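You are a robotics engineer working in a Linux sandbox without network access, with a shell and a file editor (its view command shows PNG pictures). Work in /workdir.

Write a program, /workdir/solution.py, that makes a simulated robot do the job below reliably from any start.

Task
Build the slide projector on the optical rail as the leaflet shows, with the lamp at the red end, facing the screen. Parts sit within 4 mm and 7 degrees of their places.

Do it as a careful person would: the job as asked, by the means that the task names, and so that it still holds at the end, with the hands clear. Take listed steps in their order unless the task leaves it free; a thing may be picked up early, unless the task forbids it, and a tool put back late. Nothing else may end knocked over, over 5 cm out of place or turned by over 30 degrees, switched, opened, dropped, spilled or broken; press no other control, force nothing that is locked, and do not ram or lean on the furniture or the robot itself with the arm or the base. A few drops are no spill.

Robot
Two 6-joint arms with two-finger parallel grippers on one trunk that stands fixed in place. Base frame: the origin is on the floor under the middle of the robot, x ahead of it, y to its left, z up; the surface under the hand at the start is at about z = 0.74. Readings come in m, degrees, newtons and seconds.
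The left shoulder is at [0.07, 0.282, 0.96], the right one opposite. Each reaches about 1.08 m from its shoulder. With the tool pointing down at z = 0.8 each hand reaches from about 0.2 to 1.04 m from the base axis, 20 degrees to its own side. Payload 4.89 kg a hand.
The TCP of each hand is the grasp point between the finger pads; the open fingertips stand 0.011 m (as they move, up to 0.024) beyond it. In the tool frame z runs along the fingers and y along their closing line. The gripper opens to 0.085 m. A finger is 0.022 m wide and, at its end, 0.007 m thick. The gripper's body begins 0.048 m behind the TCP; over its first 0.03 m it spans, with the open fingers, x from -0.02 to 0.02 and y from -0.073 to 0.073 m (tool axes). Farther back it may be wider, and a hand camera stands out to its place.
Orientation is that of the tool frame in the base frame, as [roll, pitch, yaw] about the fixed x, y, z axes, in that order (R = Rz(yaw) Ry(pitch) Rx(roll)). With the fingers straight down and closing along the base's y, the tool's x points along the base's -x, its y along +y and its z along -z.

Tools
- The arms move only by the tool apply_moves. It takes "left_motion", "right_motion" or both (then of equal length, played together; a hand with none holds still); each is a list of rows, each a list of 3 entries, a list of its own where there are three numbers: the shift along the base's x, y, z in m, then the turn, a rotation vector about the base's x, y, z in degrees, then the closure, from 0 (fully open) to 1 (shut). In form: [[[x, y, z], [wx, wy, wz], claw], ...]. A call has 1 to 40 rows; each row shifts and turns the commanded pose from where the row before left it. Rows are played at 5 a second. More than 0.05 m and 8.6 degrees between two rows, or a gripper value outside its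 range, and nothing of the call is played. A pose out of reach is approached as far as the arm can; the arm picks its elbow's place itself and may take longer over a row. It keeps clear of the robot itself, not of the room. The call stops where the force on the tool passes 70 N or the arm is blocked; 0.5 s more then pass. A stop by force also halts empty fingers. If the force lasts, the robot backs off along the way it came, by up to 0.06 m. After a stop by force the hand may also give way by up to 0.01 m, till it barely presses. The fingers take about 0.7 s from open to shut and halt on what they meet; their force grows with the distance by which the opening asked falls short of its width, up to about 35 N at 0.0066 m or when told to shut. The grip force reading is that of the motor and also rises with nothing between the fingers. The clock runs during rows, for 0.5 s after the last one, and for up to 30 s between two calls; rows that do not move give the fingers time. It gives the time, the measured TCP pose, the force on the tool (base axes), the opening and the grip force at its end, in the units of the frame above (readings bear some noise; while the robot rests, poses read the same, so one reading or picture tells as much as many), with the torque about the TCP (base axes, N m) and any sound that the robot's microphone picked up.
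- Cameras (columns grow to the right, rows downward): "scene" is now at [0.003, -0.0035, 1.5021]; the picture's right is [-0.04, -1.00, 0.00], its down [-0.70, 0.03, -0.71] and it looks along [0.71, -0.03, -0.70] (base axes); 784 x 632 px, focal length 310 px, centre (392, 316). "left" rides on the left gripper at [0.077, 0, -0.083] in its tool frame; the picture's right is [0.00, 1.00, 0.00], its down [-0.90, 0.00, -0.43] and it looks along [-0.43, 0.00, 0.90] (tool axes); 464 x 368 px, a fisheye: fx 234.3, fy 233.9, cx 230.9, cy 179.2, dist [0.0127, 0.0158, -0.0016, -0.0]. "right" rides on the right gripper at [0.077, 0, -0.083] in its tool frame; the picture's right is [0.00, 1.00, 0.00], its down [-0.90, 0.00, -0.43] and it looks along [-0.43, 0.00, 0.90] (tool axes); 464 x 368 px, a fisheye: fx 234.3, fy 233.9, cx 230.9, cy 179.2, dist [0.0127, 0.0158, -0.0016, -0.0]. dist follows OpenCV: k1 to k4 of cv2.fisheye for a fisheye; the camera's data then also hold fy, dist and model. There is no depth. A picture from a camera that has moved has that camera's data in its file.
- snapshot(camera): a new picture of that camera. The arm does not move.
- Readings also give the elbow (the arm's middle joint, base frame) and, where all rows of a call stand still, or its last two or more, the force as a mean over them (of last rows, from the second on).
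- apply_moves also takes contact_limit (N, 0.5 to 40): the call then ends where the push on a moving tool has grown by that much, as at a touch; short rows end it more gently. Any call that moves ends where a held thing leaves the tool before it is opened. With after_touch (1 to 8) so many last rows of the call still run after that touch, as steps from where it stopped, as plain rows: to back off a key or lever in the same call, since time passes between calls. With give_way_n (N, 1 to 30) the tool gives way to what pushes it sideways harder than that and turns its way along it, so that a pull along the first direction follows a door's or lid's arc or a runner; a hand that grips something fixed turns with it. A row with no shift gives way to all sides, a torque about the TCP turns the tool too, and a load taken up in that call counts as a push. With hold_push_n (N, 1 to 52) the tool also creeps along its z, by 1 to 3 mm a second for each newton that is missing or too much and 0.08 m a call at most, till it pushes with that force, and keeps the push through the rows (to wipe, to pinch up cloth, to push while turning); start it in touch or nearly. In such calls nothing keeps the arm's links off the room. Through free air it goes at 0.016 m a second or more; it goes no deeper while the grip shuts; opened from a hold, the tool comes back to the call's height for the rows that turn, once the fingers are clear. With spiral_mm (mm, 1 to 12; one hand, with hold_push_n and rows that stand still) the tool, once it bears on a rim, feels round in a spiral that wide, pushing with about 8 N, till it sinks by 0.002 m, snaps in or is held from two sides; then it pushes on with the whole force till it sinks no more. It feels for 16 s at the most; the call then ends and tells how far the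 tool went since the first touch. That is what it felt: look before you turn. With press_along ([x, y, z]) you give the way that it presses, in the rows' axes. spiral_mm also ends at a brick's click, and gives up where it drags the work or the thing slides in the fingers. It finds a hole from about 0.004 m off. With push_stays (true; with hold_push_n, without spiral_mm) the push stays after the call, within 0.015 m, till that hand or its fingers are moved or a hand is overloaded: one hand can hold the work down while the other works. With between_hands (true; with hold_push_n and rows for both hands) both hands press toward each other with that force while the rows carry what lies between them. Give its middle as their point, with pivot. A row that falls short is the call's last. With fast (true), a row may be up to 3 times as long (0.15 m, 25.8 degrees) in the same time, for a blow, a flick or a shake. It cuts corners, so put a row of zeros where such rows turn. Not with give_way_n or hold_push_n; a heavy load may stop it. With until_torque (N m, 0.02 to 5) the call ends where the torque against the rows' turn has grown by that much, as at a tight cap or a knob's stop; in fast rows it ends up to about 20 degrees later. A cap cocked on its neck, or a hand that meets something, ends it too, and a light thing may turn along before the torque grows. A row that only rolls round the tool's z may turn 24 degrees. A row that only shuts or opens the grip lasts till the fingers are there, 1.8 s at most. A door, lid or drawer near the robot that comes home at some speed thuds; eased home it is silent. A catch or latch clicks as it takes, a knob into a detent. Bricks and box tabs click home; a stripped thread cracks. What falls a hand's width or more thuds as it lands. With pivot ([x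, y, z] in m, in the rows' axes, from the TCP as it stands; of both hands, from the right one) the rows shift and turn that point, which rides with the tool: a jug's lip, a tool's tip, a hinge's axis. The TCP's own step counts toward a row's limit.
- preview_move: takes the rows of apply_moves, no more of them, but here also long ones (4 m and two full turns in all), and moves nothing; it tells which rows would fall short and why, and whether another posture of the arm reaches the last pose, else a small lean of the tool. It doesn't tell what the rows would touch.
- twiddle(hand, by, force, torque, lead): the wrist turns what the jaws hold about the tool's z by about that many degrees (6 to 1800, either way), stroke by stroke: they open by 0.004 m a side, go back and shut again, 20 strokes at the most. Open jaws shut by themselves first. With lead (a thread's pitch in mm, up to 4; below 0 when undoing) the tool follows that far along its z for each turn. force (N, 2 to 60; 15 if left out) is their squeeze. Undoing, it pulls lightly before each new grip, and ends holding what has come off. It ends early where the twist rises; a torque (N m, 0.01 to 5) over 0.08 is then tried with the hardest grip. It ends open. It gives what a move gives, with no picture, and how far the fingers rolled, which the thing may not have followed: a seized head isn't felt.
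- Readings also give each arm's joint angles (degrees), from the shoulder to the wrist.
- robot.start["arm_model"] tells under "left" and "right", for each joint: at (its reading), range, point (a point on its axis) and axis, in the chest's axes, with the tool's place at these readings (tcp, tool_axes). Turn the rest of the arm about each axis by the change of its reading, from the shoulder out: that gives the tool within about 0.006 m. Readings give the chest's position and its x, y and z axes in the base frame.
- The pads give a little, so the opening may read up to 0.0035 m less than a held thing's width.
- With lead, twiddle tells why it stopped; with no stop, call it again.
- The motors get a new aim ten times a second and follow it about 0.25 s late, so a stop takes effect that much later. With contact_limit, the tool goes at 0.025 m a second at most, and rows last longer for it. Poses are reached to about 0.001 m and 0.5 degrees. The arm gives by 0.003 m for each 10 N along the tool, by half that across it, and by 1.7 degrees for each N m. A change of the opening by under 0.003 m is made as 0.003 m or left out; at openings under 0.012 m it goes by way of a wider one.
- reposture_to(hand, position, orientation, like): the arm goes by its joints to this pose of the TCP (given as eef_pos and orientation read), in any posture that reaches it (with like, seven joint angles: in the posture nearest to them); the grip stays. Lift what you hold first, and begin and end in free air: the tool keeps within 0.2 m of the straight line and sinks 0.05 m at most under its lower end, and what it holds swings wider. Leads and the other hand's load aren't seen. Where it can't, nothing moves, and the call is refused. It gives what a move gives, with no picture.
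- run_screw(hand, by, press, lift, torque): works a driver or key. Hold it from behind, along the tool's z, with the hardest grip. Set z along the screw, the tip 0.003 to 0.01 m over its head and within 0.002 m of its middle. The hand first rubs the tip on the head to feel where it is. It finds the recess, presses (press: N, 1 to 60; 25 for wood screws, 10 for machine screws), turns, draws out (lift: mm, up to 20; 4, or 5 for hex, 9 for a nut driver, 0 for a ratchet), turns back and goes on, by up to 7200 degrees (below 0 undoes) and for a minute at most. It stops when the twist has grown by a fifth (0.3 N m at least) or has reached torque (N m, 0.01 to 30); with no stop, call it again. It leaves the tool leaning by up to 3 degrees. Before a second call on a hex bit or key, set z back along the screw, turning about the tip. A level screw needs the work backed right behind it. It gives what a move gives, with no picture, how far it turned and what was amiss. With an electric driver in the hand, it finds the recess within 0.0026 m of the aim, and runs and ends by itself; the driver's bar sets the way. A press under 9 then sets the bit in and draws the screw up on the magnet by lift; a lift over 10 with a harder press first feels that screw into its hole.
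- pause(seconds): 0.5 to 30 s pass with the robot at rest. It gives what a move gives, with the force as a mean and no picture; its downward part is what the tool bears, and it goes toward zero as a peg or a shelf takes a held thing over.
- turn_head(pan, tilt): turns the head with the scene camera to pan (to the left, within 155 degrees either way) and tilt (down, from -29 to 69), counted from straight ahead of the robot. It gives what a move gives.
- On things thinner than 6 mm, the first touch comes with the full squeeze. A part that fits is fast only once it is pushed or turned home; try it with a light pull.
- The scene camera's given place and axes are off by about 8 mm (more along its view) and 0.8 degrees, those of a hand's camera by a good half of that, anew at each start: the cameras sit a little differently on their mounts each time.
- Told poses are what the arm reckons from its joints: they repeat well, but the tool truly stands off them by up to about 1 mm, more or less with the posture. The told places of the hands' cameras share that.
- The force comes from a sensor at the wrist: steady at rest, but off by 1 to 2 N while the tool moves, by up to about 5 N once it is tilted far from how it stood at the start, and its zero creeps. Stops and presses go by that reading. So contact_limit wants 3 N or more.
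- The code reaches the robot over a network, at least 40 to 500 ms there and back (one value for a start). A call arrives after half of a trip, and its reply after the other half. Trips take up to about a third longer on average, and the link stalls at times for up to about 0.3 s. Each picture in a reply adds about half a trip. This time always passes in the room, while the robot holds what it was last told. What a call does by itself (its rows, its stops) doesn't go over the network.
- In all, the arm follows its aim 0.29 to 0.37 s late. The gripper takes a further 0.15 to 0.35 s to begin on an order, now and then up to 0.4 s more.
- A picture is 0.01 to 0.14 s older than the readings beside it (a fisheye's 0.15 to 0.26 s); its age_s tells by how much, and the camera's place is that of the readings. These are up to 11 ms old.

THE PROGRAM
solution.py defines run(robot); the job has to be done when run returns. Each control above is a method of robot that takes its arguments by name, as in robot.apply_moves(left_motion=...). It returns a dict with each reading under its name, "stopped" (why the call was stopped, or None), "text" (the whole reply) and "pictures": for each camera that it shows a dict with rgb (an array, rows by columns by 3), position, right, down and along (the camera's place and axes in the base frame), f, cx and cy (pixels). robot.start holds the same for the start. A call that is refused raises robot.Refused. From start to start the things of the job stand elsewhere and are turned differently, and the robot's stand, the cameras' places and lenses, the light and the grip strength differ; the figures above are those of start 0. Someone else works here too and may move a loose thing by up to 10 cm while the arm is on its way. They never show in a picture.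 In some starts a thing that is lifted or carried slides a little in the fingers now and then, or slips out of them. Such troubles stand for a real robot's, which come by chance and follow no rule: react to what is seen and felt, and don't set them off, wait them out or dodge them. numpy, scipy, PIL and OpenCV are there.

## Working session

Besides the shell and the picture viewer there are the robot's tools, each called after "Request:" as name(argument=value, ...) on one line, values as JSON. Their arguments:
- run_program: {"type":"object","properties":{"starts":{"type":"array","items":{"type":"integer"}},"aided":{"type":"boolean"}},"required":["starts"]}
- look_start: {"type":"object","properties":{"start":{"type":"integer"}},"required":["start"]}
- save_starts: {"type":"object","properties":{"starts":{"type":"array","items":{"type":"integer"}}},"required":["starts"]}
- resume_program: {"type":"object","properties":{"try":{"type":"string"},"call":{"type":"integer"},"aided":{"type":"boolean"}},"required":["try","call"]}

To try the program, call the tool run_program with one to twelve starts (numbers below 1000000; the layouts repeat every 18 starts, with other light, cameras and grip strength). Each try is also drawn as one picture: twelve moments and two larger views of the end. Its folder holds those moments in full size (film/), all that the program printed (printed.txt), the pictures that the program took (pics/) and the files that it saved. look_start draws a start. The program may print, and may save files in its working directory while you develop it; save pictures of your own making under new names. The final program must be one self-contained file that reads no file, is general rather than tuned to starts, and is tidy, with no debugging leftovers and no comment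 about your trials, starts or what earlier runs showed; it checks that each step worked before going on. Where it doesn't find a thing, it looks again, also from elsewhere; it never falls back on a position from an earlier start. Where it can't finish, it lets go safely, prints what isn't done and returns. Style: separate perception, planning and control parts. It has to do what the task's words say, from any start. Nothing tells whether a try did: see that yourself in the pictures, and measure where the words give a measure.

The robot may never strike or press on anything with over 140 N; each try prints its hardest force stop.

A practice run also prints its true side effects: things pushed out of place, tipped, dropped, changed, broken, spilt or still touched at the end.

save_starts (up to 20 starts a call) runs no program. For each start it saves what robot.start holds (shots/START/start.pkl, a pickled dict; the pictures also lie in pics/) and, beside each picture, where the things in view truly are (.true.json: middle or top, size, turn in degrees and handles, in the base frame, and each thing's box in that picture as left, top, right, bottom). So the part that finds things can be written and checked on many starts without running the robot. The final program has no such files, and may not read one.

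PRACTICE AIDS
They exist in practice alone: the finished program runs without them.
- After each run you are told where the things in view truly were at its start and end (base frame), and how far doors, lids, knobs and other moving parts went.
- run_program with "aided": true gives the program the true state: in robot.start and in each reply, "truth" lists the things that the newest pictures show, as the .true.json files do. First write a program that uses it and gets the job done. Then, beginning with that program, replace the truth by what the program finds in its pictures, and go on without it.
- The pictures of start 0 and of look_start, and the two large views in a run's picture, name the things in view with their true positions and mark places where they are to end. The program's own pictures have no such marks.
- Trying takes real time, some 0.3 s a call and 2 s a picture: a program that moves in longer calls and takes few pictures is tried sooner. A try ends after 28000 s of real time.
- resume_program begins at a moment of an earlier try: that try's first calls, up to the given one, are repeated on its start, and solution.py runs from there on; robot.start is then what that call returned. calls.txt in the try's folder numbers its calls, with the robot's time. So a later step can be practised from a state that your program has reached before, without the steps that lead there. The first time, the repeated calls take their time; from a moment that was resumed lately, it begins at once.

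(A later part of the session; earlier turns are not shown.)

```bash
cd /workdir; cat src/30_planning.py
```

```text
# ======================================================================================
# Planning
# ======================================================================================

BACK_OFF = 0.055        # from a grip along the tool, for coming and going
LIFT = 0.04             # out of a stand
HOVER = 0.014           # of a part over the mouth of its socket or slot
TRAVEL_Z = TABLE_Z + 0.165


@dataclass(frozen=True)
class Slack:
    """How strained the arm may be, and how little room the fingers may have."""
    strain: float
    gap: float


EASY, TIGHT, LAST = Slack(1.0, 1.8 * MM), Slack(1.25, 0.3 * MM), Slack(1.4, -MM)


def backed(tools, distance=BACK_OFF):
    return tools @ pose(-Z * distance)


def raised(tools, height):
    return pose(Z * height) @ tools


def rest_pose(hand):
    return pose((0.42, 0.45 * SIDE[hand], TABLE_Z + 0.39), FINGERS_DOWN)


def looking_at(target, azimuth, elevation, distance, roll=0):
    """Tool pose, or poses, with the target in the free middle of the hand camera's picture."""
    axes = turn(Z, 90 + azimuth) @ turn(X, 90 + elevation) @ turn(Z, roll)
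    eye = target - axes[..., 2] * np.asarray(distance)[..., None]
    return pose(eye, axes @ turn(X, -8)) @ inverse(CAMERA_ON_TOOL)


def opening_for(width):
    return min(FULL_OPENING, width + 16 * MM)


@dataclass
class Grips:
    """Ways to hold a part: the tool's pose in the part's frame, the width and a cost."""
    tool: np.ndarray
    width: np.ndarray
    cost: np.ndarray

    def __getitem__(self, chosen):
        return Grips(self.tool[chosen], self.width[chosen], self.cost[chosen])

    def __len__(self):
        return np.size(self.cost)

    def __add__(self, other):
        return Grips(*map(np.concatenate, zip(vars(self).values(), vars(other).values()))).costing(0)

    def costing(self, extra):
        """Those that remain possible with the extra cost, cheapest first."""
        cost = self.cost + extra
        return Grips(self.tool, self.width, cost)[np.argsort(cost)[:np.isfinite(cost).sum()]]

    def gaps(self, frames, obstacles, opened):
        """Room round the hand for each grip, with the tool at the matching frame."""
        result = np.zeros(len(self))
        for width in np.unique(self.width):
            body = hand_body(round((opening_for(width) if opened else width + MM) / MM))
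            result[self.width == width] = body.gaps(frames[self.width == width], obstacles, 12 * MM)
        return result

    def with_room(self, part_pose, obstacles, opened, back, least):
        gaps = self.gaps(backed(part_pose @ self.tool, back), obstacles, opened)
        return self.costing(np.where(gaps < least, np.inf, 0.3 * ramp(gaps, least + 4 * MM, least)))


@lru_cache(maxsize=None)
def grips_on(shape):
    """All pinches in which the pads meet opposite faces; a wide contact near the weight is cheap."""
    pad = lattice(np.linspace(-10.3, 10.3, 14), [0], np.linspace(-36.7, -0.7, 25)) * MM
    centres, halves = shape.solids.frames[:, :3, 3], shape.solids.halves
    found, tip_places = [], np.array([(0, 0, 1.2), (0, 0, 5), (0, 0, 11), (-10.2, 0, 0.9), (10.2, 0, 0.9)]) * MM
    for (axis, spot), tip_place in itertools.product(shape.spots, tip_places):
        closing = np.eye(3)[axis]
        axes = turn(closing, np.arange(0, 360, 10)) @ np.roll(np.eye(3), axis - 1, 0)
        tips = pose(np.array(spot) * MM, axes) @ pose(tip_place)
        touched = carry(tips, pad)
        covered = (np.abs(touched[:, :, None] - centres) * (1 - closing) <= halves).all(-1)
        high = np.where(covered, (centres + halves)[:, axis], -1).max(-1)
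        low = np.where(covered, (centres - halves)[:, axis], 1).min(-1)
        for tip, points, top, bottom in zip(tips, touched, high, low):
            contact = (top > top.max() - 1e-4) & (bottom < bottom.min() + 1e-4)
            width = top.max() - bottom.min()
            on_window = axis == 0 and np.linalg.norm(points - Z * shape.window[0], axis=1).min() < shape.window[1]
            if not 0 < width < FULL_OPENING - 4 * MM or contact.sum() < 3 or on_window:
                continue
            spread = np.linalg.norm(pad[contact].std(0))
            lever = np.linalg.norm(points[contact].mean(0) - shape.mass_centre)
            weakness = (3 * MM / spread) ** 2 * (1 + lever / 0.06)
            cost = weakness + weakness ** 2 / 2 + (lever / 0.05) ** 2
            cost += ramp(-pad[contact, 2].mean(), 14 * MM, 24 * MM) + ramp(width, 0.07, FULL_OPENING)
            tool = pose(closing * (top.max() + bottom.min()) / 2) @ backed(tip, tip_reach(width))
            if contact.sum() >= 12 or lever < 5 * MM:
                found += [(tool, round(width, 4), cost), (tool @ HALF_TURN, round(width, 4), cost)]
    grips = Grips(*map(np.array, zip(*found)))
    grips = grips[grips.gaps(grips.tool, shape, False) > 0]
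    for back in (0, BACK_OFF / 3, BACK_OFF * 2 / 3):
        grips = grips[grips.gaps(backed(grips.tool, back), shape, True) > EASY.gap]
    return grips


@lru_cache(maxsize=None)
def above_floor(shape):
    """What of the shape is in the way: of a tray, all but its floor."""
    return Body(shape.solids[1:]) if shape in TRAYS else shape


@dataclass
class Site:
    """Where a part is taken up or set down, and how far it travels straight up from there."""
    shape: Shape
    pose: np.ndarray
    rise: float
    obstacles: Body


class Planner:
    def __init__(self, world):
        self.world = world

    # ---- what is in the way

    def surroundings(self, without=None, floor=TRAY_Z + 7 * MM):
        """The table, the things on it, and the unsurveyed space to both sides of the kit."""
        rows = [(450, 2000, -2000, 2000, 0, floor / MM, "")]
        if self.world.bench is not None:
            across = [place[1] / MM for place in (*self.world.bench, *map(self.world.middle_of, self.world.kit()))]
            for side, end in ((-1, min(across)), (1, max(across))):
                rows += [(200, 2000, end + side * out, side * 2000, 0, TABLE_Z / MM + height, "")
                         for out, height in ((105, 175), (165, 310))]
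        bodies = [above_floor(t.shape).at(t.pose) for t in self.world.resting() if t is not without]
        return sum(bodies, Body(Solids.from_table(rows), np.zeros((0, 3))))

    def laden(self, hand):
        """The hand with what it holds, in its tool frame."""
        held = [t.shape.at(t.pose) for t in self.world.held(hand)]
        return sum(held, hand_body(round(self.world.openings[hand] / MM)))

    def limb(self, hand, tool=None):
        tool = self.world.tools[hand] if tool is None else tool
        return self.laden(hand).at(tool) + Body(self.world.arms[hand].solids(tool), np.zeros((0, 3)))

    def arm_gaps(self, hand, tools, obstacles):
        arm = self.world.arms[hand]
        return obstacles.solids.clearance(arm.spine(arm.solve(tools)), 0.1).min(-1) - arm.RADIUS

    def gaps(self, hand, tools, obstacles):
        return np.minimum(self.laden(hand).gaps(tools, obstacles), self.arm_gaps(hand, tools, obstacles))

    def effort(self, hand, waypoints, limit):
        """Cost of passing through each series of tool poses (poses, series, 4, 4); infinite if out of reach."""
        arm, waypoints = self.world.arms[hand], np.array(waypoints)
        joints = arm.solve(waypoints)
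        strain = arm.strain(joints).max(0)
        lean = 1 + waypoints[0, ..., 2, 2]
        possible = (strain < limit) & (np.ptp(joints[..., 5], axis=0) < 90)
        return np.where(possible, 1.5 * strain ** 2 + 0.7 * lean + 0.15 * abs(joints[0, ..., 5]) / 180, np.inf)

    # ---- grips

    def source(self, thing):
        lowest = carry(thing.pose, thing.shape.points)[:, 2].min()
        floor = min(max(lowest, TABLE_Z), TRAY_Z) - EASY.gap + 0.2 * MM
        return Site(thing.shape, thing.pose, LIFT, self.surroundings(thing, floor))

    def seats(self, step):
        seat, obstacles = self.world.seat_of(step), self.surroundings(self.world.things[step.part])
        return [Site(step.shape, seat @ facing, step.depth * MM + HOVER, obstacles) for facing in step.shape.facings]

    def usable(self, hand, grips, sites, count, slack):
        """The cheapest grips with which the hand can work at all the sites."""
        for site in sites:
            tools = site.pose @ grips.tool
            grips = grips.costing(self.effort(hand, [tools, backed(tools), raised(tools, site.rise)], slack.strain)
                                  + ramp(tip_height(tools, grips.width), TRAY_Z + 10 * MM, TRAY_Z))
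        found, least = grips[:0], slack.gap
        for first in range(0, len(grips), 120):
            batch = grips[first:first + 120]
            for site in sites:
                for back in (0, BACK_OFF):
                    batch = batch[self.arm_gaps(hand, backed(site.pose @ batch.tool, back), site.obstacles) > 4 * least]
                batch = batch.with_room(site.pose, site.obstacles, False, 0, least)
                batch = batch.with_room(raised(site.pose, site.rise), site.obstacles, False, 0, least)
                for back in (0, BACK_OFF / 3, BACK_OFF):
                    batch = batch.with_room(site.pose, site.obstacles, True, back, least + back / 10)
            found += batch
            if len(found) >= count:
                break
        return found

    def present_grip(self, thing):
        return Grips(inverse(thing.pose)[None], np.array([thing.width]), np.zeros(1))

    def seat_for(self, step):
        """The pose at which the held part can be seated without another grip, or None."""
        thing = self.world.things[step.part]
        options = [(grip.cost, site.pose) for site in self.seats(step)
                   for grip in self.usable(thing.hand, self.present_grip(thing), [site], 1, LAST)]
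        return min(options, key=lambda option: option[0])[1] if options else None

    def next_grip(self, step, failed):
        """The next hand and grip on the part's way to its seat, with as few hand-overs as will do, or None."""
        return self.best_grip(step, failed, EASY) or self.best_grip(step, failed, TIGHT)

    def best_grip(self, step, failed, slack):
        thing, seats = self.world.things[step.part], self.seats(step)
        grips, options = grips_on(thing.shape), []
        for tool in failed:
            alike = np.abs(grips.tool - tool)[:, :3].max(1) < [np.inf, np.inf, 0.3, 0.012]
            grips = grips.costing(3.0 * alike.all(1))
        if thing.hand:
            starts = {thing.hand: self.present_grip(thing)}
        else:
            source = self.source(thing)
            for hand, seat in itertools.product(HANDS, seats):
                options += [(g.cost, hand, g) for g in self.usable(hand, grips, [source, seat], 20, slack)[:1]]
            if any(cost < 7 for cost, _, _ in options):
                return min(options, key=lambda option: option[0])[1:]
            starts = {hand: self.usable(hand, grips, [source], 200, slack) for hand in HANDS}
        ends = {hand: sum((self.usable(hand, grips, [seat], 120, slack) for seat in seats), grips[:0])
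                for hand in HANDS}
        for twice in (False, True):
            for hand, firsts in starts.items():
                seconds, lasts = (grips.costing(0)[:1500], ends[hand]) if twice else (ends[OTHER[hand]], None)
                for cost, first, second in self.chains(thing, hand, firsts, seconds, lasts):
                    cost += 6 if twice else 3
                    options.append((cost, OTHER[hand], second) if thing.hand else (cost, hand, first))
            if any(cost < 13 for cost, _, _ in options):
                break
        return min(options, key=lambda option: option[0])[1:] if options else None

    def chains(self, thing, hand, firsts, seconds, lasts):
        """The best way to pass the part from a first grip to a second and, with lasts, back again."""
        if not len(firsts) or (lasts is not None and not len(lasts)):
            return []
        found = []
        for second in seconds:
            partners = [self.partners(second, firsts)]
            if lasts is not None and len(partners[0]):
                partners.append(self.partners(second, lasts))
            if all(map(len, partners)):
                found.append((second.cost + sum(p.cost[0] for p in partners), second, [p[0] for p in partners]))
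            if len(found) >= 60:
                break
        best = []
        for cost, second, partners in sorted(found, key=lambda chain: chain[0]):
            meetings = [self.meeting(thing, {hand: grip, OTHER[hand]: second}) for grip in partners]
            if all(meetings):
                best.append((cost + sum(effort for effort, _ in meetings) / 2, partners[0], second))
            if len(best) >= 3:
                break
        return best

    @staticmethod
    def partners(grip, others, least=5 * MM):
        """Those of the other grips that leave room for this one; the hands meet best at a right angle."""
        cosine = others.tool[:, :3, 2] @ grip.tool[:3, 2]
        others = others.costing(np.where(abs(cosine + 0.15) < 0.8 - 40 * least, 5 * cosine ** 2, np.inf))
        shut = hand_body(round(grip.width / MM)).at(grip.tool)
        opened = hand_body(round(opening_for(grip.width) / MM))
        for first in range(0, len(others), 30):
            batch = others[first:first + 30].with_room(np.eye(4), shut, False, 0, least)
            for back in (0, BACK_OFF / 3, BACK_OFF):
                batch = batch.with_room(np.eye(4), shut, True, back, least)
                batch = batch.with_room(np.eye(4), opened.at(backed(grip.tool, back)), False, 0, least)
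            if len(batch):
                return batch
        return others[:0]

    def meeting(self, thing, grips):
        """Cost and pose of the part at which both hands can have their grips on it, or None.

        The place is low, well over the table and, where that can be, over a free part of it.
        """
        (low, high), obstacles = self.world.bench, self.surroundings(thing)
        offsets = lattice((0.01, 0.06, 0.11), np.linspace(-0.15, 0.15, 5), (-0.02, 0.03, 0.09))
        places = offsets + (low[0], (low[1] + high[1]) / 2, TRAVEL_Z)
        tall = obstacles.points[obstacles.points[:, 2] > TABLE_Z + 0.02]
        beneath = np.linalg.norm(places[:, None, :2] - tall[:, :2], axis=2).min(1, initial=1)
        attitudes = Rotation.random(600, random_state=1).as_matrix()
        poses = pose(places[:, None], attitudes).reshape(-1, 4, 4) @ pose(-thing.shape.middle)
        cost = np.repeat(0.8 + offsets @ (-7, 0, 7) + ramp(beneath, 0.07, 0.02), len(attitudes))
        for hand, grip in grips.items():
            cost += self.effort(hand, [poses @ grip.tool, backed(poses @ grip.tool)], 0.8)
            order = np.argsort(cost)[:np.isfinite(cost).sum()]
            poses, cost = poses[order], cost[order]
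        opened = hand_body(round(FULL_OPENING / MM))
        for first in range(0, len(poses), 50):
            batch = np.arange(len(poses))[first:first + 50]
            for grip, back in itertools.product(grips.values(), (0, BACK_OFF)):
                batch = batch[opened.gaps(backed(poses[batch] @ grip.tool, back), obstacles) > 0.025]
            for k in batch:
                tools = {hand: poses[k] @ grip.tool for hand, grip in grips.items()}
                if all(self.arm_is_free(hand, tools, obstacles) for hand in HANDS):
                    return cost[k], poses[k]
        return None

    def arm_is_free(self, hand, tools, obstacles):
        own, other = np.array([tools[hand], backed(tools[hand])]), tools[OTHER[hand]]
        obstacles += Body(self.world.arms[OTHER[hand]].solids(other), np.zeros((0, 3)))
        return self.arm_gaps(hand, own, obstacles + hand_body(round(FULL_OPENING / MM)).at(other)).min() > 0.02

    def cheapest_free(self, hand, tools, cost, least):
        """The cheapest of the tool poses at which the hand and its load have room, or None."""
        cost = cost + self.effort(hand, [tools, raised(tools, LIFT)], EASY.strain)
        tools = tools[np.argsort(cost)[:np.isfinite(cost).sum()]]
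        obstacles = self.surroundings() + self.limb(OTHER[hand], rest_pose(OTHER[hand]))
        for first in range(0, len(tools), 100):
            batch = tools[first:first + 100]
            for tool in batch[self.gaps(hand, batch, obstacles) > least]:
                return tool
        return None

    def waiting_pose(self, hand):
        """Where a hand is out of the way. With a load it stays over the table."""
        if not self.world.held(hand):
            return rest_pose(hand)
        low, high = self.world.bench
        place = (low[0], (high if hand == "left" else low)[1] - 0.04 * SIDE[hand], TRAVEL_Z + 0.06)
        heights = np.arange(0, 0.15, 0.02)
        tool = self.cheapest_free(hand, pose(place + np.outer(heights, Z), FINGERS_DOWN), 30 * heights, 0.02)
        return rest_pose(hand) if tool is None else tool

    def laying_pose(self, thing):
        """Tool pose with the held thing lying as flat as may be, just above a free spot of the table."""
        low, high = self.world.bench
        x, y, yaw, lean, roll = lattice(low[0] + np.arange(0, 0.25, 0.06), np.linspace(low[1], high[1], 15),
                                        (-45, 0, 45), np.arange(0, 81, 10), (-90, 0, 90, 180)).T
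        axes = turn(Z, yaw) @ turn(Y, -lean) @ FINGERS_DOWN @ turn(Z, roll)
        lowest = carry(pose(axes=axes) @ thing.pose, thing.shape.points)[..., 2].min(1)
        weight = carry(pose(axes=axes) @ thing.pose, thing.shape.mass_centre[None])[:, 0, 2] - lowest
        tools = pose(np.column_stack([x, y, TRAY_Z + 0.025 - lowest]), axes)
        spots = carry(tools @ thing.pose, thing.shape.middle[None])[:, 0]
        room = self.surroundings(floor=0).solids.clearance(spots, 0.1)
        return self.cheapest_free(thing.hand, tools, 150 * weight - 40 * room + 15 * abs(spots[:, 0] - low[0]), 0.0175)

    def drag(self, thing):
        """Hand, tool pose and shift with which shut fingertips draw a fallen thing into the open, or None."""
        source, middle = self.source(thing), self.world.middle_of(thing)
        headings, lengths = lattice(np.arange(0, 360, 20), (0.04, 0.08, 0.13)).T
        obstacles, options = self.surroundings(thing, floor=0), []
        least = min(0, thing.shape.gaps(thing.pose[None], obstacles)[0]) - 0.5 * MM
        for shift in turn(Z, headings) @ X * lengths[:, None]:
            slide = pose(np.linspace(0, 1, 16)[:, None] * shift)
            gaps = thing.shape.gaps(slide @ thing.pose, obstacles)
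            if gaps.min() > least and middle[0] + shift[0] > self.world.bench[0][0] - 0.02:
                site = replace(source, pose=slide[-1] @ thing.pose)
                costs = [g.cost for h in HANDS for g in self.usable(h, grips_on(thing.shape), [site], 1, EASY)[:1]]
                options.append((min([20, *costs]) + 10 * shift[0] - 40 * gaps[-1], slide))
        above = carry(thing.pose, thing.shape.mass_centre + lattice(*[(0, -0.012, 0.012)] * 3)) + 0.2 * Z
        depths = np.array([thing.shape.solids.at(thing.pose).cast(point, -Z[None])[0][0] for point in above])
        top = (above - np.outer(np.minimum(depths, 0.2), Z))[np.isfinite(depths).argmax()]
        yaw, lean = lattice(np.arange(-90, 91, 15), np.arange(0, 61, 10)).T
        tools = pose(top, turn(Z, yaw) @ turn(Y, -lean) @ FINGERS_DOWN)
        tools = backed(tools @ pose(np.outer(lean > 0, X) * 11 * MM), tip_reach(0))
        tools = np.concatenate([tools, tools @ HALF_TURN])
        for (_, slide), hand in itertools.product(sorted(options, key=lambda option: option[0]), HANDS):
            ways = np.concatenate([slide[::3, None] @ tools, [raised(tools, LIFT), raised(slide[-1] @ tools, LIFT)]])
            cost = self.effort(hand, ways, TIGHT.strain)
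            for k in np.argsort(cost)[:np.isfinite(cost).sum()]:
                if min(*hand_body(0).gaps(ways[:, k], obstacles), *self.arm_gaps(hand, ways[:, k], obstacles)) > 2 * MM:
                    return hand, tools[k], slide[-1, :3, 3]
        return None

    # ---- looking

    def viewpoints(self, hand, targets, eyes=(), other_tools=None, ignoring=()):
        """Tool poses, best first, from which the hand's camera sees the targets from a new side.

        Unless one of the earlier eyes saw them broadside, this one should.
        """
        centre = targets.mean(0)
        nearest = max(0.17, 1.5 * np.linalg.norm(targets - centre, axis=1).max())
        azimuth, elevation, roll, farther = lattice(np.arange(0, 360, 15), (15, 25, 38, 51, 64, 77),
                                                    np.arange(-90, 91, 30), np.geomspace(1, 3, 6)).T
        tools = looking_at(centre, azimuth, elevation, nearest * farther, roll)
        cameras = tools @ CAMERA_ON_TOOL
        sights, earlier = unit(centre - cameras[:, :3, 3]), unit(centre - np.reshape(eyes, (-1, 3)))
        cost = self.effort(hand, [tools], 0.9) + 1.5 * farther + 0.3 * (roll / 90) ** 2
        cost += 0.5 * ((elevation - 48) / 25) ** 2 + 3 * ((sights @ earlier.T) ** 4).sum(1)
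        (low, high), wrists = self.world.bench, backed(tools, 0.25)[:, :3, 3]
        cost[(wrists[:, 0] < 0.35) | (wrists[:, 1] < low[1] - 0.12) | (wrists[:, 1] > high[1] + 0.12)] = np.inf
        spreads, axes = np.linalg.eigh(np.cov(targets.T))
        new, old = (np.linalg.norm(s @ axes * np.sqrt(spreads[0] / spreads), axis=1) for s in (sights, earlier))
        cost += 4 * ramp(np.maximum(new, old.max(initial=0)), 0.6, 0.1)
        other_tools = [self.world.tools[OTHER[hand]]] if other_tools is None else other_tools
        other_hand = hand_solids(self.world.openings[OTHER[hand]]).at(other_tools[0])
        hiding = sum((t.shape.solids.at(t.pose) for t in self.world.resting() if t not in ignoring),
                     other_hand + self.world.arms[OTHER[hand]].solids(other_tools[0]))
        obstacles = sum((self.limb(OTHER[hand], tool) for tool in other_tools), self.surroundings())
        order, free = np.argsort(cost)[:np.isfinite(cost).sum()], []
        for first in range(0, len(order), 60):
            batch = order[first:first + 60]
            batch = batch[hand_body(0).gaps(tools[batch], obstacles) > 0.025]
            free += list(batch[self.gaps(hand, tools[batch], obstacles) > 0.025])
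            if len(free) >= 80:
                break
        for k in free:
            rays = targets - cameras[k, :3, 3]
            met_at = hiding.cast(cameras[k, :3, 3], unit(rays))[0]
            cost[k] += 6 * np.mean(met_at < np.linalg.norm(rays, axis=1) - 3 * MM)
        return tools[sorted(free, key=cost.__getitem__)]

    # ---- paths

    def route(self, hand, goal):
        """Tool poses along a free path to the goal, or None."""
        arm, ends = self.world.arms[hand], np.array([self.world.tools[hand], goal])
        obstacles = self.surroundings() + self.limb(OTHER[hand])
        end_gaps = self.gaps(hand, ends, obstacles)
        if arm.strain(arm.solve(goal)) > LAST.strain or end_gaps[1] < -8 * MM:
            return None
        stops = self.stops(hand, ends)
        samples = arm.forward(np.linspace(stops[:, None], stops, 9))[0]
        strides = np.linalg.norm(np.diff(samples[::2, ..., :2, 3], axis=0), axis=-1)
        costs = 0.04 + np.abs(stops[:, None] - stops).max(2) * 0.005 + (strides * self.risk(hand, samples[1::2])).sum(0)
        legs = {}
        while len(legs) < 400:
            impatience = np.full(costs.shape, 1.02 ** len(legs))
            impatience[tuple(np.array(list(legs), int).reshape(-1, 2).T)] = 1
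            reached, before = dijkstra(costs * impatience, indices=0, return_predecessors=True)
            if np.isinf(reached[1]):
                break
            chain = [1]
            while chain[0]:
                chain.insert(0, before[chain[0]])
            pairs = list(zip(chain, chain[1:]))
            untried = [pair for pair in pairs if pair not in legs]
            if not untried:
                return np.concatenate([legs[pair] for pair in pairs])
            a, b = untried[-(len(legs) % 2)]
            legs[a, b] = leg = self.swept(arm, stops[a], stops[b])
            from_ends = np.linalg.norm(leg[:, None, :3, 3] - ends[:, :3, 3], axis=2)
            wanted = np.minimum(0.015, (end_gaps - 3 * MM + from_ends / 8).min(1))
            if any((self.gaps(hand, leg[::n], obstacles) < wanted[::n]).any() for n in (5, 1)):
                costs[a, b] = np.inf
        return None

    def stops(self, hand, ends):
        """Joint angles of the two ends, of places above and behind them, and of places scattered between."""
        arm = self.world.arms[hand]
        home = unit((arm.base @ arm.mirror[:3, :3] - ends[:, :3, 3]) * [1, 1, 0])
        steps = ((0, 0), (0.035, 0), (0.05, 0.04), (0.08, 0.01), (0.12, 0.01), (0.11, 0.07), (0.15, 0.13), (0.22, 0.2))
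        near = arm.solve(np.concatenate([pose(Z * up + home * back) @ ends for up, back in steps] + [backed(ends)]))
        rest, chance = arm.solve(rest_pose(hand)), np.random.default_rng(0)
        shares = chance.uniform(0, 1, (2, 30, 2)).repeat(3, axis=2)
        between = near[0] + shares[0] * (near[1] - near[0])
        stops = np.vstack([near, between + shares[1] * (rest - between), rest])
        return stops[arm.strain(stops) <= max(1.15, *arm.strain(near[:2]))]

    @staticmethod
    def swept(arm, start, end):
        """Tool poses in small steps along a straight line between joint angles."""
        tools = arm.forward(np.linspace(start, end, 9))[0]
        shift = np.linalg.norm(np.diff(tools[:, :3, 3], axis=0), axis=1).max()
        swing = np.linalg.norm(np.diff(tools[:, :3, :3], axis=0), axis=(1, 2)).max() / np.sqrt(2)
        return arm.forward(np.linspace(start, end, 2 + int(8 * max(shift / 0.012, swing / (4 * DEG))))[1:])[0]

    def risk(self, hand, tools):
        """Cost of a metre's travel at the tool poses.

        Things may be moved, so the hand should pass above them; a load may fall, so it should
        be no higher than that, and over the table.
        """
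        held = self.world.held(hand)
        corners = [carry(t.pose, lattice(*zip(t.shape.low, t.shape.high))) for t in held]
        lowest = carry(tools, np.vstack([0.02 * Z, CAMERA_ON_TOOL[:3, 3] * 1.2, *corners]))[..., 2].min(-1)
        if not held:
            return 0.2 + 4 * ramp(lowest - TRAVEL_Z, 0, -0.08)
        safe = np.full(lowest.shape, TABLE_Z + 0.07)
        for thing in self.world.kit():
            near = np.linalg.norm(tools[..., :2, 3] - self.world.middle_of(thing)[:2], axis=-1) < 0.15
            safe[near] = np.maximum(safe[near], carry(thing.pose, thing.shape.points)[:, 2].max() + HOVER)
        beyond = ramp(tools[..., 0, 3] - self.world.bench[0][0], 0.02, -0.1)
        return 0.2 + 4 * ramp(lowest - safe, 0, -0.08) + 40 * np.maximum(lowest - safe, 0) + 20 * beyond ** 2
```

```bash
cd /workdir; cat src/40_control.py
```

```text
# ======================================================================================
# Control
# ======================================================================================

EMPTY = 0.4 * MM        # shut fingers that read less hold nothing


class Setback(Exception):
    """Something did not go as planned; the step is taken up again from what is seen then."""


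class Control:
    def __init__(self, robot, world, planner):
        self.robot, self.world, self.planner, self.reply = robot, world, planner, robot.start
        self.claws = {hand: 0.0 for hand in HANDS}
        self.cameras = {hand: Camera() for hand in HANDS}

    def play(self, hand, path, **limits):
        """Move the tool through the poses, one row for each. Returns why it stopped early, or None."""
        for first in range(0, len(path), 40):
            poses = np.array([self.world.tools[hand], *path[first:first + 40]])
            shifts = np.diff(poses[:, :3, 3], axis=0)
            turns = Rotation.from_matrix(poses[1:, :3, :3] @ poses[:-1, :3, :3].transpose(0, 2, 1))
            rows = [[shift.round(6).tolist(), swing.round(4).tolist(), self.claws[hand]]
                    for shift, swing in zip(shifts, turns.as_rotvec(degrees=True))]
            try:
                self.reply = self.robot.apply_moves(**{f"{hand}_motion": rows}, **limits)
            except self.robot.Refused as refusal:
                raise Setback(f"a move was refused: {refusal}") from refusal
            self.world.note(self.reply)
            self.check_loads()
            if self.reply["stopped"]:
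                return self.reply["stopped"]
            distance, angle = apart(self.world.tools[hand], poses[-1])
            if distance > 8 * MM or angle > 4:
                return "it fell short"
        return None

    def check_loads(self):
        for thing in self.world.things.values():
            lost = f"({thing.hand} hand): the held thing left" in (self.reply["stopped"] or "")
            if thing.hand and (lost or self.world.openings[thing.hand] < EMPTY):
                thing.hand = thing.pose = None
                raise Setback(f"the {thing.name} slipped out of the fingers")

    def follow(self, hand, path, **limits):
        """Travel a finely stepped path: slowly at its ends, several steps to a row between them."""
        chosen, last = [], self.world.tools[hand]
        for k, tool in enumerate(path[:-1]):
            distance, angle = apart(last, path[k + 1])
            if distance > min(0.038, 0.012 + 0.003 * min(k, len(path) - 2 - k)) or angle > 8.3:
                chosen.append(last := tool)
        stopped = self.play(hand, chosen + [path[-1]] * 3, **limits)
        if stopped:
            raise Setback(f"the {hand} arm stopped on its way: {stopped}")

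    def way_to(self, hand, goal):
        path = self.planner.route(hand, goal)
        if path is None:
            raise Setback(f"the {hand} arm has no free way")
        return path

    def travel(self, hand, goal):
        self.follow(hand, self.way_to(hand, goal))

    def approach(self, hand, goal):
        """Travel to a goal among the things: look ahead shortly before it, then feel the way in."""
        path = self.way_to(hand, goal)
        far = np.flatnonzero(np.linalg.norm(path[:, :3, 3] - goal[:3, 3], axis=1) > 0.06)
        if len(far):
            self.follow(hand, path[:far[-1] + 1])
            path = path[far[-1] + 1:]
            for thing in misplaced(self.world.kit(), [self.look(hand)], self.world.known()):
                raise Setback(f"the {thing.name} is no longer where it was")
        self.follow(hand, path, contact_limit=10)

    def park(self, hand):
        goal = self.planner.waiting_pose(hand)
        if apart(self.world.tools[hand], goal)[0] > 0.01:
            self.travel(hand, goal)
        self.open_fully(hand)

    def open_fully(self, hand):
        if self.claws[hand] and not self.world.held(hand):
            self.set_opening(hand, FULL_OPENING)

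    def withdraw(self):
        """Get both hands out of the way, whichever can go first."""
        for hand in 2 * sorted(HANDS, key=lambda h: len(self.world.held(h))):
            with suppress(Setback):
                self.park(hand)

    def straight(self, hand, goal, pace=10 * MM, **limits):
        start = self.world.tools[hand]
        distance, angle = apart(start, goal)
        shares = np.linspace(0, 1, 2 + int(max(distance / pace, angle / 3)))[1:]
        line = [start @ small_move(difference(start, goal) * share) for share in shares]
        return self.play(hand, line + [goal] * 2, **limits)

    def set_opening(self, hand, opening):
        self.claws[hand] = float(np.clip(1 - opening / FULL_OPENING, 0, 1))
        self.play(hand, [self.world.tools[hand]] * 3)

    def look(self, hand):
        return View(self.cameras[hand], self.robot.snapshot(camera=hand)["pictures"][hand], self.world)

    def touch_down(self, hand, depth):
        """Lower the tool by up to this depth, till it meets something."""
        self.straight(hand, raised(self.world.tools[hand], -depth), 1.5 * MM, contact_limit=4)

    def pinch(self, hand, tool, width, flush):
        """Close in on the tool pose and shut the fingers. If they do not find that width, back off again.

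        For a flush pinch the fingertips first feel for the table, so that they close right on it.
        """
        self.straight(hand, backed(tool, BACK_OFF - 8 * MM))
        self.straight(hand, tool, 4 * MM, contact_limit=5)
        if apart(self.world.tools[hand], tool)[0] < 2.5 * MM:
            if flush:
                self.touch_down(hand, 12 * MM)
                log('touched', self.world.tools[hand][2, 3] - tool[2, 3], self.reply[f'{hand}_force'])
                growth = tip_reach(width) - tip_reach(self.world.openings[hand])
                self.straight(hand, raised(self.world.tools[hand], -growth * tool[2, 2] - 0.3 * MM))
            self.set_opening(hand, 0)
            log('grasp', hand, width, self.world.openings[hand], self.reply[f'{hand}_force'], self.reply[f"{hand}_gripper_force"])
            if max(EMPTY, width - 4.5 * MM) < self.world.openings[hand] < width + 3 * MM:
                return True
            self.set_opening(hand, opening_for(width))
        self.straight(hand, backed(tool))
        return False

    def drag(self, hand, tool, shift):
        """Set the shut fingertips on a thing and draw it along the table under a light push."""
        self.set_opening(hand, 0)
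        self.approach(hand, raised(tool, LIFT))
        self.touch_down(hand, LIFT + 6 * MM)
        self.straight(hand, pose(shift) @ self.world.tools[hand], 4 * MM, hold_push_n=5, press_along=[0, 0, -1])
        self.straight(hand, raised(self.world.tools[hand], LIFT))

    def let_go(self, hand, width):
        self.set_opening(hand, opening_for(width))
        self.straight(hand, backed(self.world.tools[hand]))

    def lay_down(self, thing):
        """Lower the held thing till it touches the table, and let go of it there."""
        hand, tool = thing.hand, self.planner.laying_pose(thing)
        if tool is None:
            raise Setback(f"there is no free spot for the {thing.name}")
        self.travel(hand, raised(tool, LIFT))
        self.straight(hand, tool)
        self.touch_down(hand, 0.04)
        thing.pose, thing.hand = self.world.pose_of(thing), None
        self.let_go(hand, max(thing.width, self.world.openings[hand]))
```

```bash
cd /workdir; cat src/50_job.py
```

```text
# ======================================================================================
# Job
# ======================================================================================

STANDING = trust((0.01, 0.01, 0.002), (1, 1, 10))
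ANYHOW = trust(0.01, 15)
SEEN = 0.6              # share of an outline that has to be found
SURE = 0.8              # share above which no other pose needs to be tried
# Where the left camera looks (x, y), its azimuth, elevation and range; the right one is mirrored.
FIRST_SWEEP = ((0.82, 0.33, 0, 50, 0.42), (1.0, 0.03, -8, 33, 0.56), (0.83, 0.33, 55, 55, 0.4),
               (0.86, 0.04, -60, 52, 0.4), (0.85, 0.3, -45, 65, 0.42))
SECOND_SWEEP = ((0.75, 0.4, 20, 80, 0.42), (1.0, 0.35, 25, 45, 0.45), (0.72, 0.1, -20, 80, 0.38),
                (0.98, 0.1, -35, 50, 0.4))


class Lookout:
    """Moves the cameras to where they can tell where things are."""

    def __init__(self, world, planner, control):
        self.world, self.planner, self.control = world, planner, control

    # ---- the whole table

    def sweep(self, stations):
        views = []
        self.control.withdraw()
        for hand in HANDS:
            for x, y, azimuth, elevation, distance in () if self.world.held(hand) else stations:
                target = np.array([x, y * SIDE[hand], TABLE_Z + 0.02])
                if self.take_viewpoint(hand, [looking_at(target, azimuth * SIDE[hand], elevation, distance)]):
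                    views.append(self.control.look(hand))
            self.control.park(hand)
        if not views:
            raise Setback("no camera can get over the table")
        return views

    def first_survey(self):
        """Find the kit, and learn on it how the cameras sit on their mounts."""
        world, views = self.world, self.sweep(FIRST_SWEEP)
        for thing in world.things.values():
            thing.pose = None
            others = world.known() + stands_of(world.known())
            guesses = guesses_on_table(thing, views, others, upright=True)
            thing.pose = levelled(thing) if best_fit(thing, guesses, STANDING, views, others) > 0.5 else None
        fit(dict.fromkeys(world.kit(), STANDING), views, world.known() + stands_of(world.kit()), calibrate=True)
        self.survey(views)
        self.require(world.things["rail"])
        world.mark_bench()
        for hand in HANDS:
            views += self.circle(hand, [world.things["rail"]], 3)
        support = fit(dict.fromkeys(world.kit(), trust(5 * MM, 3)), views, world.known(), calibrate=True)
        log('calibrated', [c.mount[:3, 3] / MM for c in self.control.cameras.values()], [round(share_found(s), 2) for s in support.values()])
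        for t in world.kit(): check(world, t, 'first')

    def survey(self, views=None):
        """Check all resting things in a sweep over the table, and search for those that are not in place."""
        views = views or self.sweep(FIRST_SWEEP)
        if self.take_stock(views):
            self.take_stock(views + self.sweep(SECOND_SWEEP))

    def take_stock(self, views):
        """Bring the places of the resting things up to date. Returns those that are still missing."""
        world, rail = self.world, self.world.things["rail"]
        placed = world.resting()
        for thing in placed:
            self.confirm(thing, views, trust(3 * MM, 3))
        for thing in misplaced(placed, views, world.known() + stands_of(placed)):
            thing.pose = None
        for thing in (world.things["leaflet"], rail):
            if thing.pose is None:
                self.search(thing, views)
        for step in STEPS:
            thing = world.things[step.part]
            if thing.pose is None and world.things[step.base].pose is not None:
                thing.pose = world.seat_of(step)
                if not self.confirm(thing, views, trust(2 * MM, 3)):
                    thing.pose = None
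        for step in STEPS:
            if world.things[step.part].pose is None:
                world.done.discard(step)
                self.search(world.things[step.part], views)
        for tray in world.trays:
            if tray.pose is None:
                self.find_tray(tray, views)
        return [thing for thing in world.things.values() if thing.pose is None]

    def search(self, thing, views):
        """Find the thing in the views: on its stand if it is there, or else lying anyhow."""
        others = [t for t in self.world.resting() if t is not thing]
        others += stands_of(others)
        last_seen = [] if thing.pose is None else [thing.pose]
        share = best_fit(thing, guesses_on_table(thing, views, others, upright=True), STANDING, views, others)
        if share < SURE and thing.shape.stand:
            guesses = [thing.pose, *last_seen, *guesses_on_table(thing, views, others, upright=False)]
            best_fit(thing, guesses, ANYHOW, views, others)
            share = best_fit(thing, tumbled(thing), ANYHOW, views, others)
        log('search', thing.name, share)
        check(self.world, thing, 'search')
        if share < (0.4 if thing.shape is LEAFLET else SEEN):
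            thing.pose = None

    def find_tray(self, tray, views):
        guesses = guesses_under(tray, self.world.kit(), views)
        if len(guesses):
            share = best_fit(tray, guesses, trust(MM, (0.2, 0.2, 1)), views, self.world.resting())
            log('tray', share, tray.pose[:3, 3], tray.pose[:3, 1])

    @staticmethod
    def require(thing):
        if thing.pose is None:
            raise Setback(f"the {thing.name} is not to be seen")

    # ---- single things

    def confirm(self, thing, views, information, needed=SEEN):
        """Refine the thing's pose if the views show it there."""
        before = thing.pose
        support = fit({thing: information}, views, self.world.known() + stands_of([thing]))[thing]
        log('confirm', thing.name, support.sum(0), round(share_found(support), 2), np.round(np.array(apart(before, thing.pose)) * [1000, 1], 1))
        if share_found(support) < needed:
            thing.pose = before
        return thing.pose is not before

    def take_viewpoint(self, hand, tools):
        for tool in [*tools[:12:4], *tools[12::16]]:
            path = self.planner.route(hand, tool)
            if path is not None:
                self.control.follow(hand, path)
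                return True
        return False

    def marks_on(self, things):
        return np.vstack([carry(self.world.pose_of(thing), thing.shape.points[::3]) for thing in things])

    def circle(self, hand, things, count):
        """Close views of the things from different sides."""
        self.control.park(OTHER[hand])
        self.control.open_fully(hand)
        views = []
        for _ in range(count):
            tools = self.planner.viewpoints(hand, self.marks_on(things), [v.eye for v in views], ignoring=things)
            if self.take_viewpoint(hand, tools):
                views.append(self.control.look(hand))
        return views

    def inspect(self, thing):
        """Measure a resting thing from near by."""
        self.require(thing)
        hand = "left" if self.world.middle_of(thing)[1] > 0 else "right"
        views = self.circle(hand, [thing], 2 if stands_of([thing]) else 3)
        if not views:
            raise Setback(f"no camera gets near the {thing.name}")
        if not self.confirm(thing, views, trust(3 * MM, 4), SURE):
            expected = self.world.middle_of(thing)
            self.search(thing, views)
            if thing.pose is None or np.linalg.norm(self.world.middle_of(thing) - expected) > 0.02:
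                raise Setback(f"the {thing.name} is not where it seemed to be")
        if thing.shape.stand is MOUNT_STAND:
            thing.pose = right_way_up(thing, views)
        check(self.world, thing, 'inspect')

    def watch(self, thing, marks, next_tools=()):
        """Bring the free hand's camera to where it sees the marks from another side than the holding hand's."""
        tools, observer = [self.world.tools[thing.hand], *next_tools], OTHER[thing.hand]
        own_eye = (tools[0] @ CAMERA_ON_TOOL)[:3, 3]
        self.take_viewpoint(observer, self.planner.viewpoints(observer, marks, [own_eye], tools))

    def measure_held(self, thing, bases=()):
        """Measure with both cameras how the thing sits in the fingers, and the things that it has to meet."""
        views, before = [self.control.look(hand) for hand in HANDS], thing.pose
        between_pads = trust((5 * MM, MM, 5 * MM), (1.5, 10, 1.5), thing.pose[:3, :3].T)
        if best_fit(thing, [before], between_pads, views, self.world.resting()) < SURE:
            thing.pose = before
            if best_fit(thing, [before, *guesses_in_hand(thing, views)], between_pads, views,
                        self.world.resting()) < SEEN:
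                thing.pose = before
                raise Setback(f"the {thing.name} is not seen well in the fingers")
        for base in bases:
            if not self.confirm(base, views, trust(1.5 * MM, 1)):
                raise Setback(f"the {base.name} is no longer where it was")
        support = fit({thing: between_pads, **dict.fromkeys(bases, trust(MM, 1))}, views, self.world.known(), 3)
        log('held', thing.name, {t.name: s.astype(int).tolist() for t, s in support.items()}, np.round(difference(inverse(before), inverse(thing.pose)) * np.repeat([1000, 57.3], 3), 1))
        for t in support: check(self.world, t, 'held')

    def check_assembly(self):
        """Measure all parts on the rail from both sides. Returns whether each sits in its seat."""
        world, kit = self.world, self.world.kit()
        views = [view for hand in HANDS for view in self.circle(hand, kit, 2)]
        support = fit(dict.fromkeys(kit, trust(MM, 1)), views, world.known())
        for step in STEPS:
            log('final', step.part, np.round(np.array(world.misfit(step)) * [1000, 1], 1), support[world.things[step.part]].sum(0))
            if world.judge(step) and share_found(support[world.things[step.part]]) < 0.5:
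                world.done.discard(step)
        return len(world.done) == len(STEPS)


class Job:
    SETBACKS_PER_STEP = 8

    def __init__(self, robot):
        self.world = World(robot.start)
        self.planner = Planner(self.world)
        self.control = Control(robot, self.world, self.planner)
        self.lookout = Lookout(self.world, self.planner, self.control)
        self.failed_grips = {step: [] for step in STEPS}

    def run(self):
        for hand in HANDS:
            tool = self.world.tools[hand]
            self.control.straight(hand, raised(tool, rest_pose(hand)[2, 3] - tool[2, 3]), 0.025)
        checked = self.assemble()
        self.clear_hands()
        missing = [step.part for step in STEPS if step not in self.world.done]
        if missing:
            print("Not done, not in place:", ", ".join(missing))
        else:
            print("The projector is built." if checked else "Not done: the last check of the projector.")

    def assemble(self):
        """Take the steps in order. After a setback, look over the table again before going on."""
        setbacks, look_round = Counter(), self.lookout.first_survey
        while max(setbacks.values(), default=0) < self.SETBACKS_PER_STEP:
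            try:
                if look_round:
                    look_round()
                    look_round = None
                step = self.next_step()
                log('=====', step and step.part)
                if step:
                    self.carry_out(step, start_over=setbacks[step] % 3 == 2)
                elif self.lookout.check_assembly():
                    return True
                else:
                    raise Setback("the last check found a part out of its seat")
            except Setback as setback:
                print("Setback:", setback)
                log('SETBACK', setback)
                setbacks[self.next_step()] += 1
                look_round = look_round or self.lookout.survey
        return False

    def next_step(self):
        waiting = [step for step in STEPS if step not in self.world.done]
        return waiting[0] if waiting else None

    def clear_hands(self):
        for hand in HANDS:
            for thing in self.world.held(hand):
                self.control.withdraw()
                with suppress(Setback):
                    self.control.lay_down(thing)
        self.control.withdraw()

    def carry_out(self, step, start_over):
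        world, thing = self.world, self.world.things[step.part]
        for held in world.held("left") + world.held("right"):
            if start_over or held is not thing:
                self.control.lay_down(held)
                raise Setback(f"the {held.name} had to be put down")
        self.lookout.require(world.things[step.base])
        if thing.hand:
            self.lookout.watch(thing, self.lookout.marks_on([thing]))
            self.lookout.measure_held(thing)
        else:
            self.lookout.inspect(thing)
            if world.judge(step):
                return
            self.pick(step)
        for _ in range(4):
            seat = self.planner.seat_for(step)
            if seat is None:
                self.hand_over(step)
            elif self.insert(step, seat):
                return
        raise Setback(f"the {thing.name} does not get to its seat")

    def take(self, step, hand, grip):
        """From the backed-off pose, take a last look at the part, close in and pinch it."""
        thing, view = self.world.things[step.part], self.control.look(hand)
        if misplaced([thing], [view], self.world.known()):
            raise Setback(f"the {thing.name} is no longer where it was")
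        self.lookout.confirm(thing, [view], trust(0.7 * MM, 0.7))
        place = self.world.pose_of(thing)
        bottom = carry(place, thing.shape.points)[:, 2].min()
        flush = bottom < TRAY_Z + 3 * MM and tip_height(place @ grip.tool, grip.width) < bottom + 2.5 * MM
        if not self.control.pinch(hand, place @ grip.tool, grip.width, flush):
            self.failed_grips[step].append(grip.tool)
            raise Setback(f"the fingers did not close on the {thing.name} as they should")
        thing.pose, thing.hand, thing.width = inverse(self.world.tools[hand]) @ place, hand, grip.width

    def pick(self, step):
        thing, control = self.world.things[step.part], self.control
        choice = self.planner.next_grip(step, self.failed_grips[step])
        if choice is None:
            self.draw_out(thing)
            raise Setback(f"the {thing.name} lay where no grip leads it to its seat")
        hand, grip = choice
        log('grip', hand, grip.width, grip.tool[:3, 2], grip.tool[:3, 3], grip.cost)
        control.park(OTHER[hand])
        control.set_opening(hand, opening_for(grip.width))
        control.approach(hand, backed(thing.pose @ grip.tool))
        self.take(step, hand, grip)
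        control.straight(hand, raised(self.world.tools[hand], LIFT), 5 * MM)

    def draw_out(self, thing):
        """Draw a thing that lies on the table to where the fingers can get at it."""
        self.control.withdraw()
        plan = None if stands_of([thing]) else self.planner.drag(thing)
        log('drag', plan and (plan[0], plan[1][:3, 2], plan[2]))
        if plan:
            self.control.drag(*plan)

    def hand_over(self, step):
        thing, control = self.world.things[step.part], self.control
        giver, width = thing.hand, thing.width
        choice = self.planner.next_grip(step, self.failed_grips[step])
        if choice is None:
            raise Setback(f"the other hand finds no grip on the {thing.name}")
        taker, grip = choice
        log('grip', taker, grip.width, grip.tool[:3, 2], grip.tool[:3, 3], grip.cost)
        _, place = self.planner.meeting(thing, {giver: self.planner.present_grip(thing)[0], taker: grip})
        control.park(taker)
        control.travel(giver, place @ inverse(thing.pose))
        self.lookout.watch(thing, self.lookout.marks_on([thing]))
        self.lookout.measure_held(thing)
        if len(self.planner.partners(grip, self.planner.present_grip(thing), 0)):
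            control.set_opening(taker, opening_for(grip.width))
            control.travel(taker, backed(self.world.pose_of(thing) @ grip.tool))
            self.take(step, taker, grip)
            control.let_go(giver, width)
            control.park(giver)

    def insert(self, step, seat):
        """Bring the held part over its seat and push it home. Returns False if it is still in the hand."""
        world, control = self.world, self.control
        thing, base = world.things[step.part], world.things[step.base]
        hand, observer, depth = thing.hand, OTHER[thing.hand], step.depth * MM
        on_base = inverse(base.pose) @ seat

        def tool_at(height):
            return base.pose @ on_base @ pose(Z * height) @ inverse(thing.pose)

        def height_left():
            return difference(base.pose @ on_base, world.pose_of(thing))[2]

        control.park(observer)
        control.approach(hand, tool_at(depth + HOVER))
        mouth = carry(seat, lattice((-0.012, 0.012), np.linspace(-0.02, 0.02, 5), [depth]))
        self.lookout.watch(thing, np.vstack([self.lookout.marks_on([thing]), mouth]), [tool_at(0), backed(tool_at(0))])
        for height in (depth + 7 * MM, depth + 4 * MM):
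            self.lookout.measure_held(thing, [base])
            if self.planner.seat_for(step) is None:
                return False
            control.straight(hand, tool_at(height), 4 * MM)
        for force in (6, 14):
            stopped = control.straight(hand, tool_at(-4 * MM), 2 * MM, contact_limit=force)
            log('insert', bool(stopped), difference(base.pose @ on_base, world.pose_of(thing)) * np.repeat([1000, 57.3], 3), control.reply[f'{hand}_force'])
            if not MM < height_left() < depth - 6 * MM:
                break
        if height_left() > depth / 2:
            control.straight(hand, raised(world.tools[hand], depth + HOVER - height_left()), 5 * MM)
            return False
        thing.pose, thing.hand = world.pose_of(thing), None
        control.let_go(hand, thing.width)
        if not (self.lookout.confirm(thing, [control.look(h) for h in HANDS], trust(MM, 1)) and world.judge(step)):
            control.withdraw()
            self.lookout.inspect(thing)
        log('seated', world.misfit(step))
        check(world, thing, 'seated')
        if not world.judge(step):
            raise Setback(f"the {thing.name} does not sit in its seat")
        control.park(observer)
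        control.park(hand)
        return True


def run(robot):
    Job(robot).run()
```

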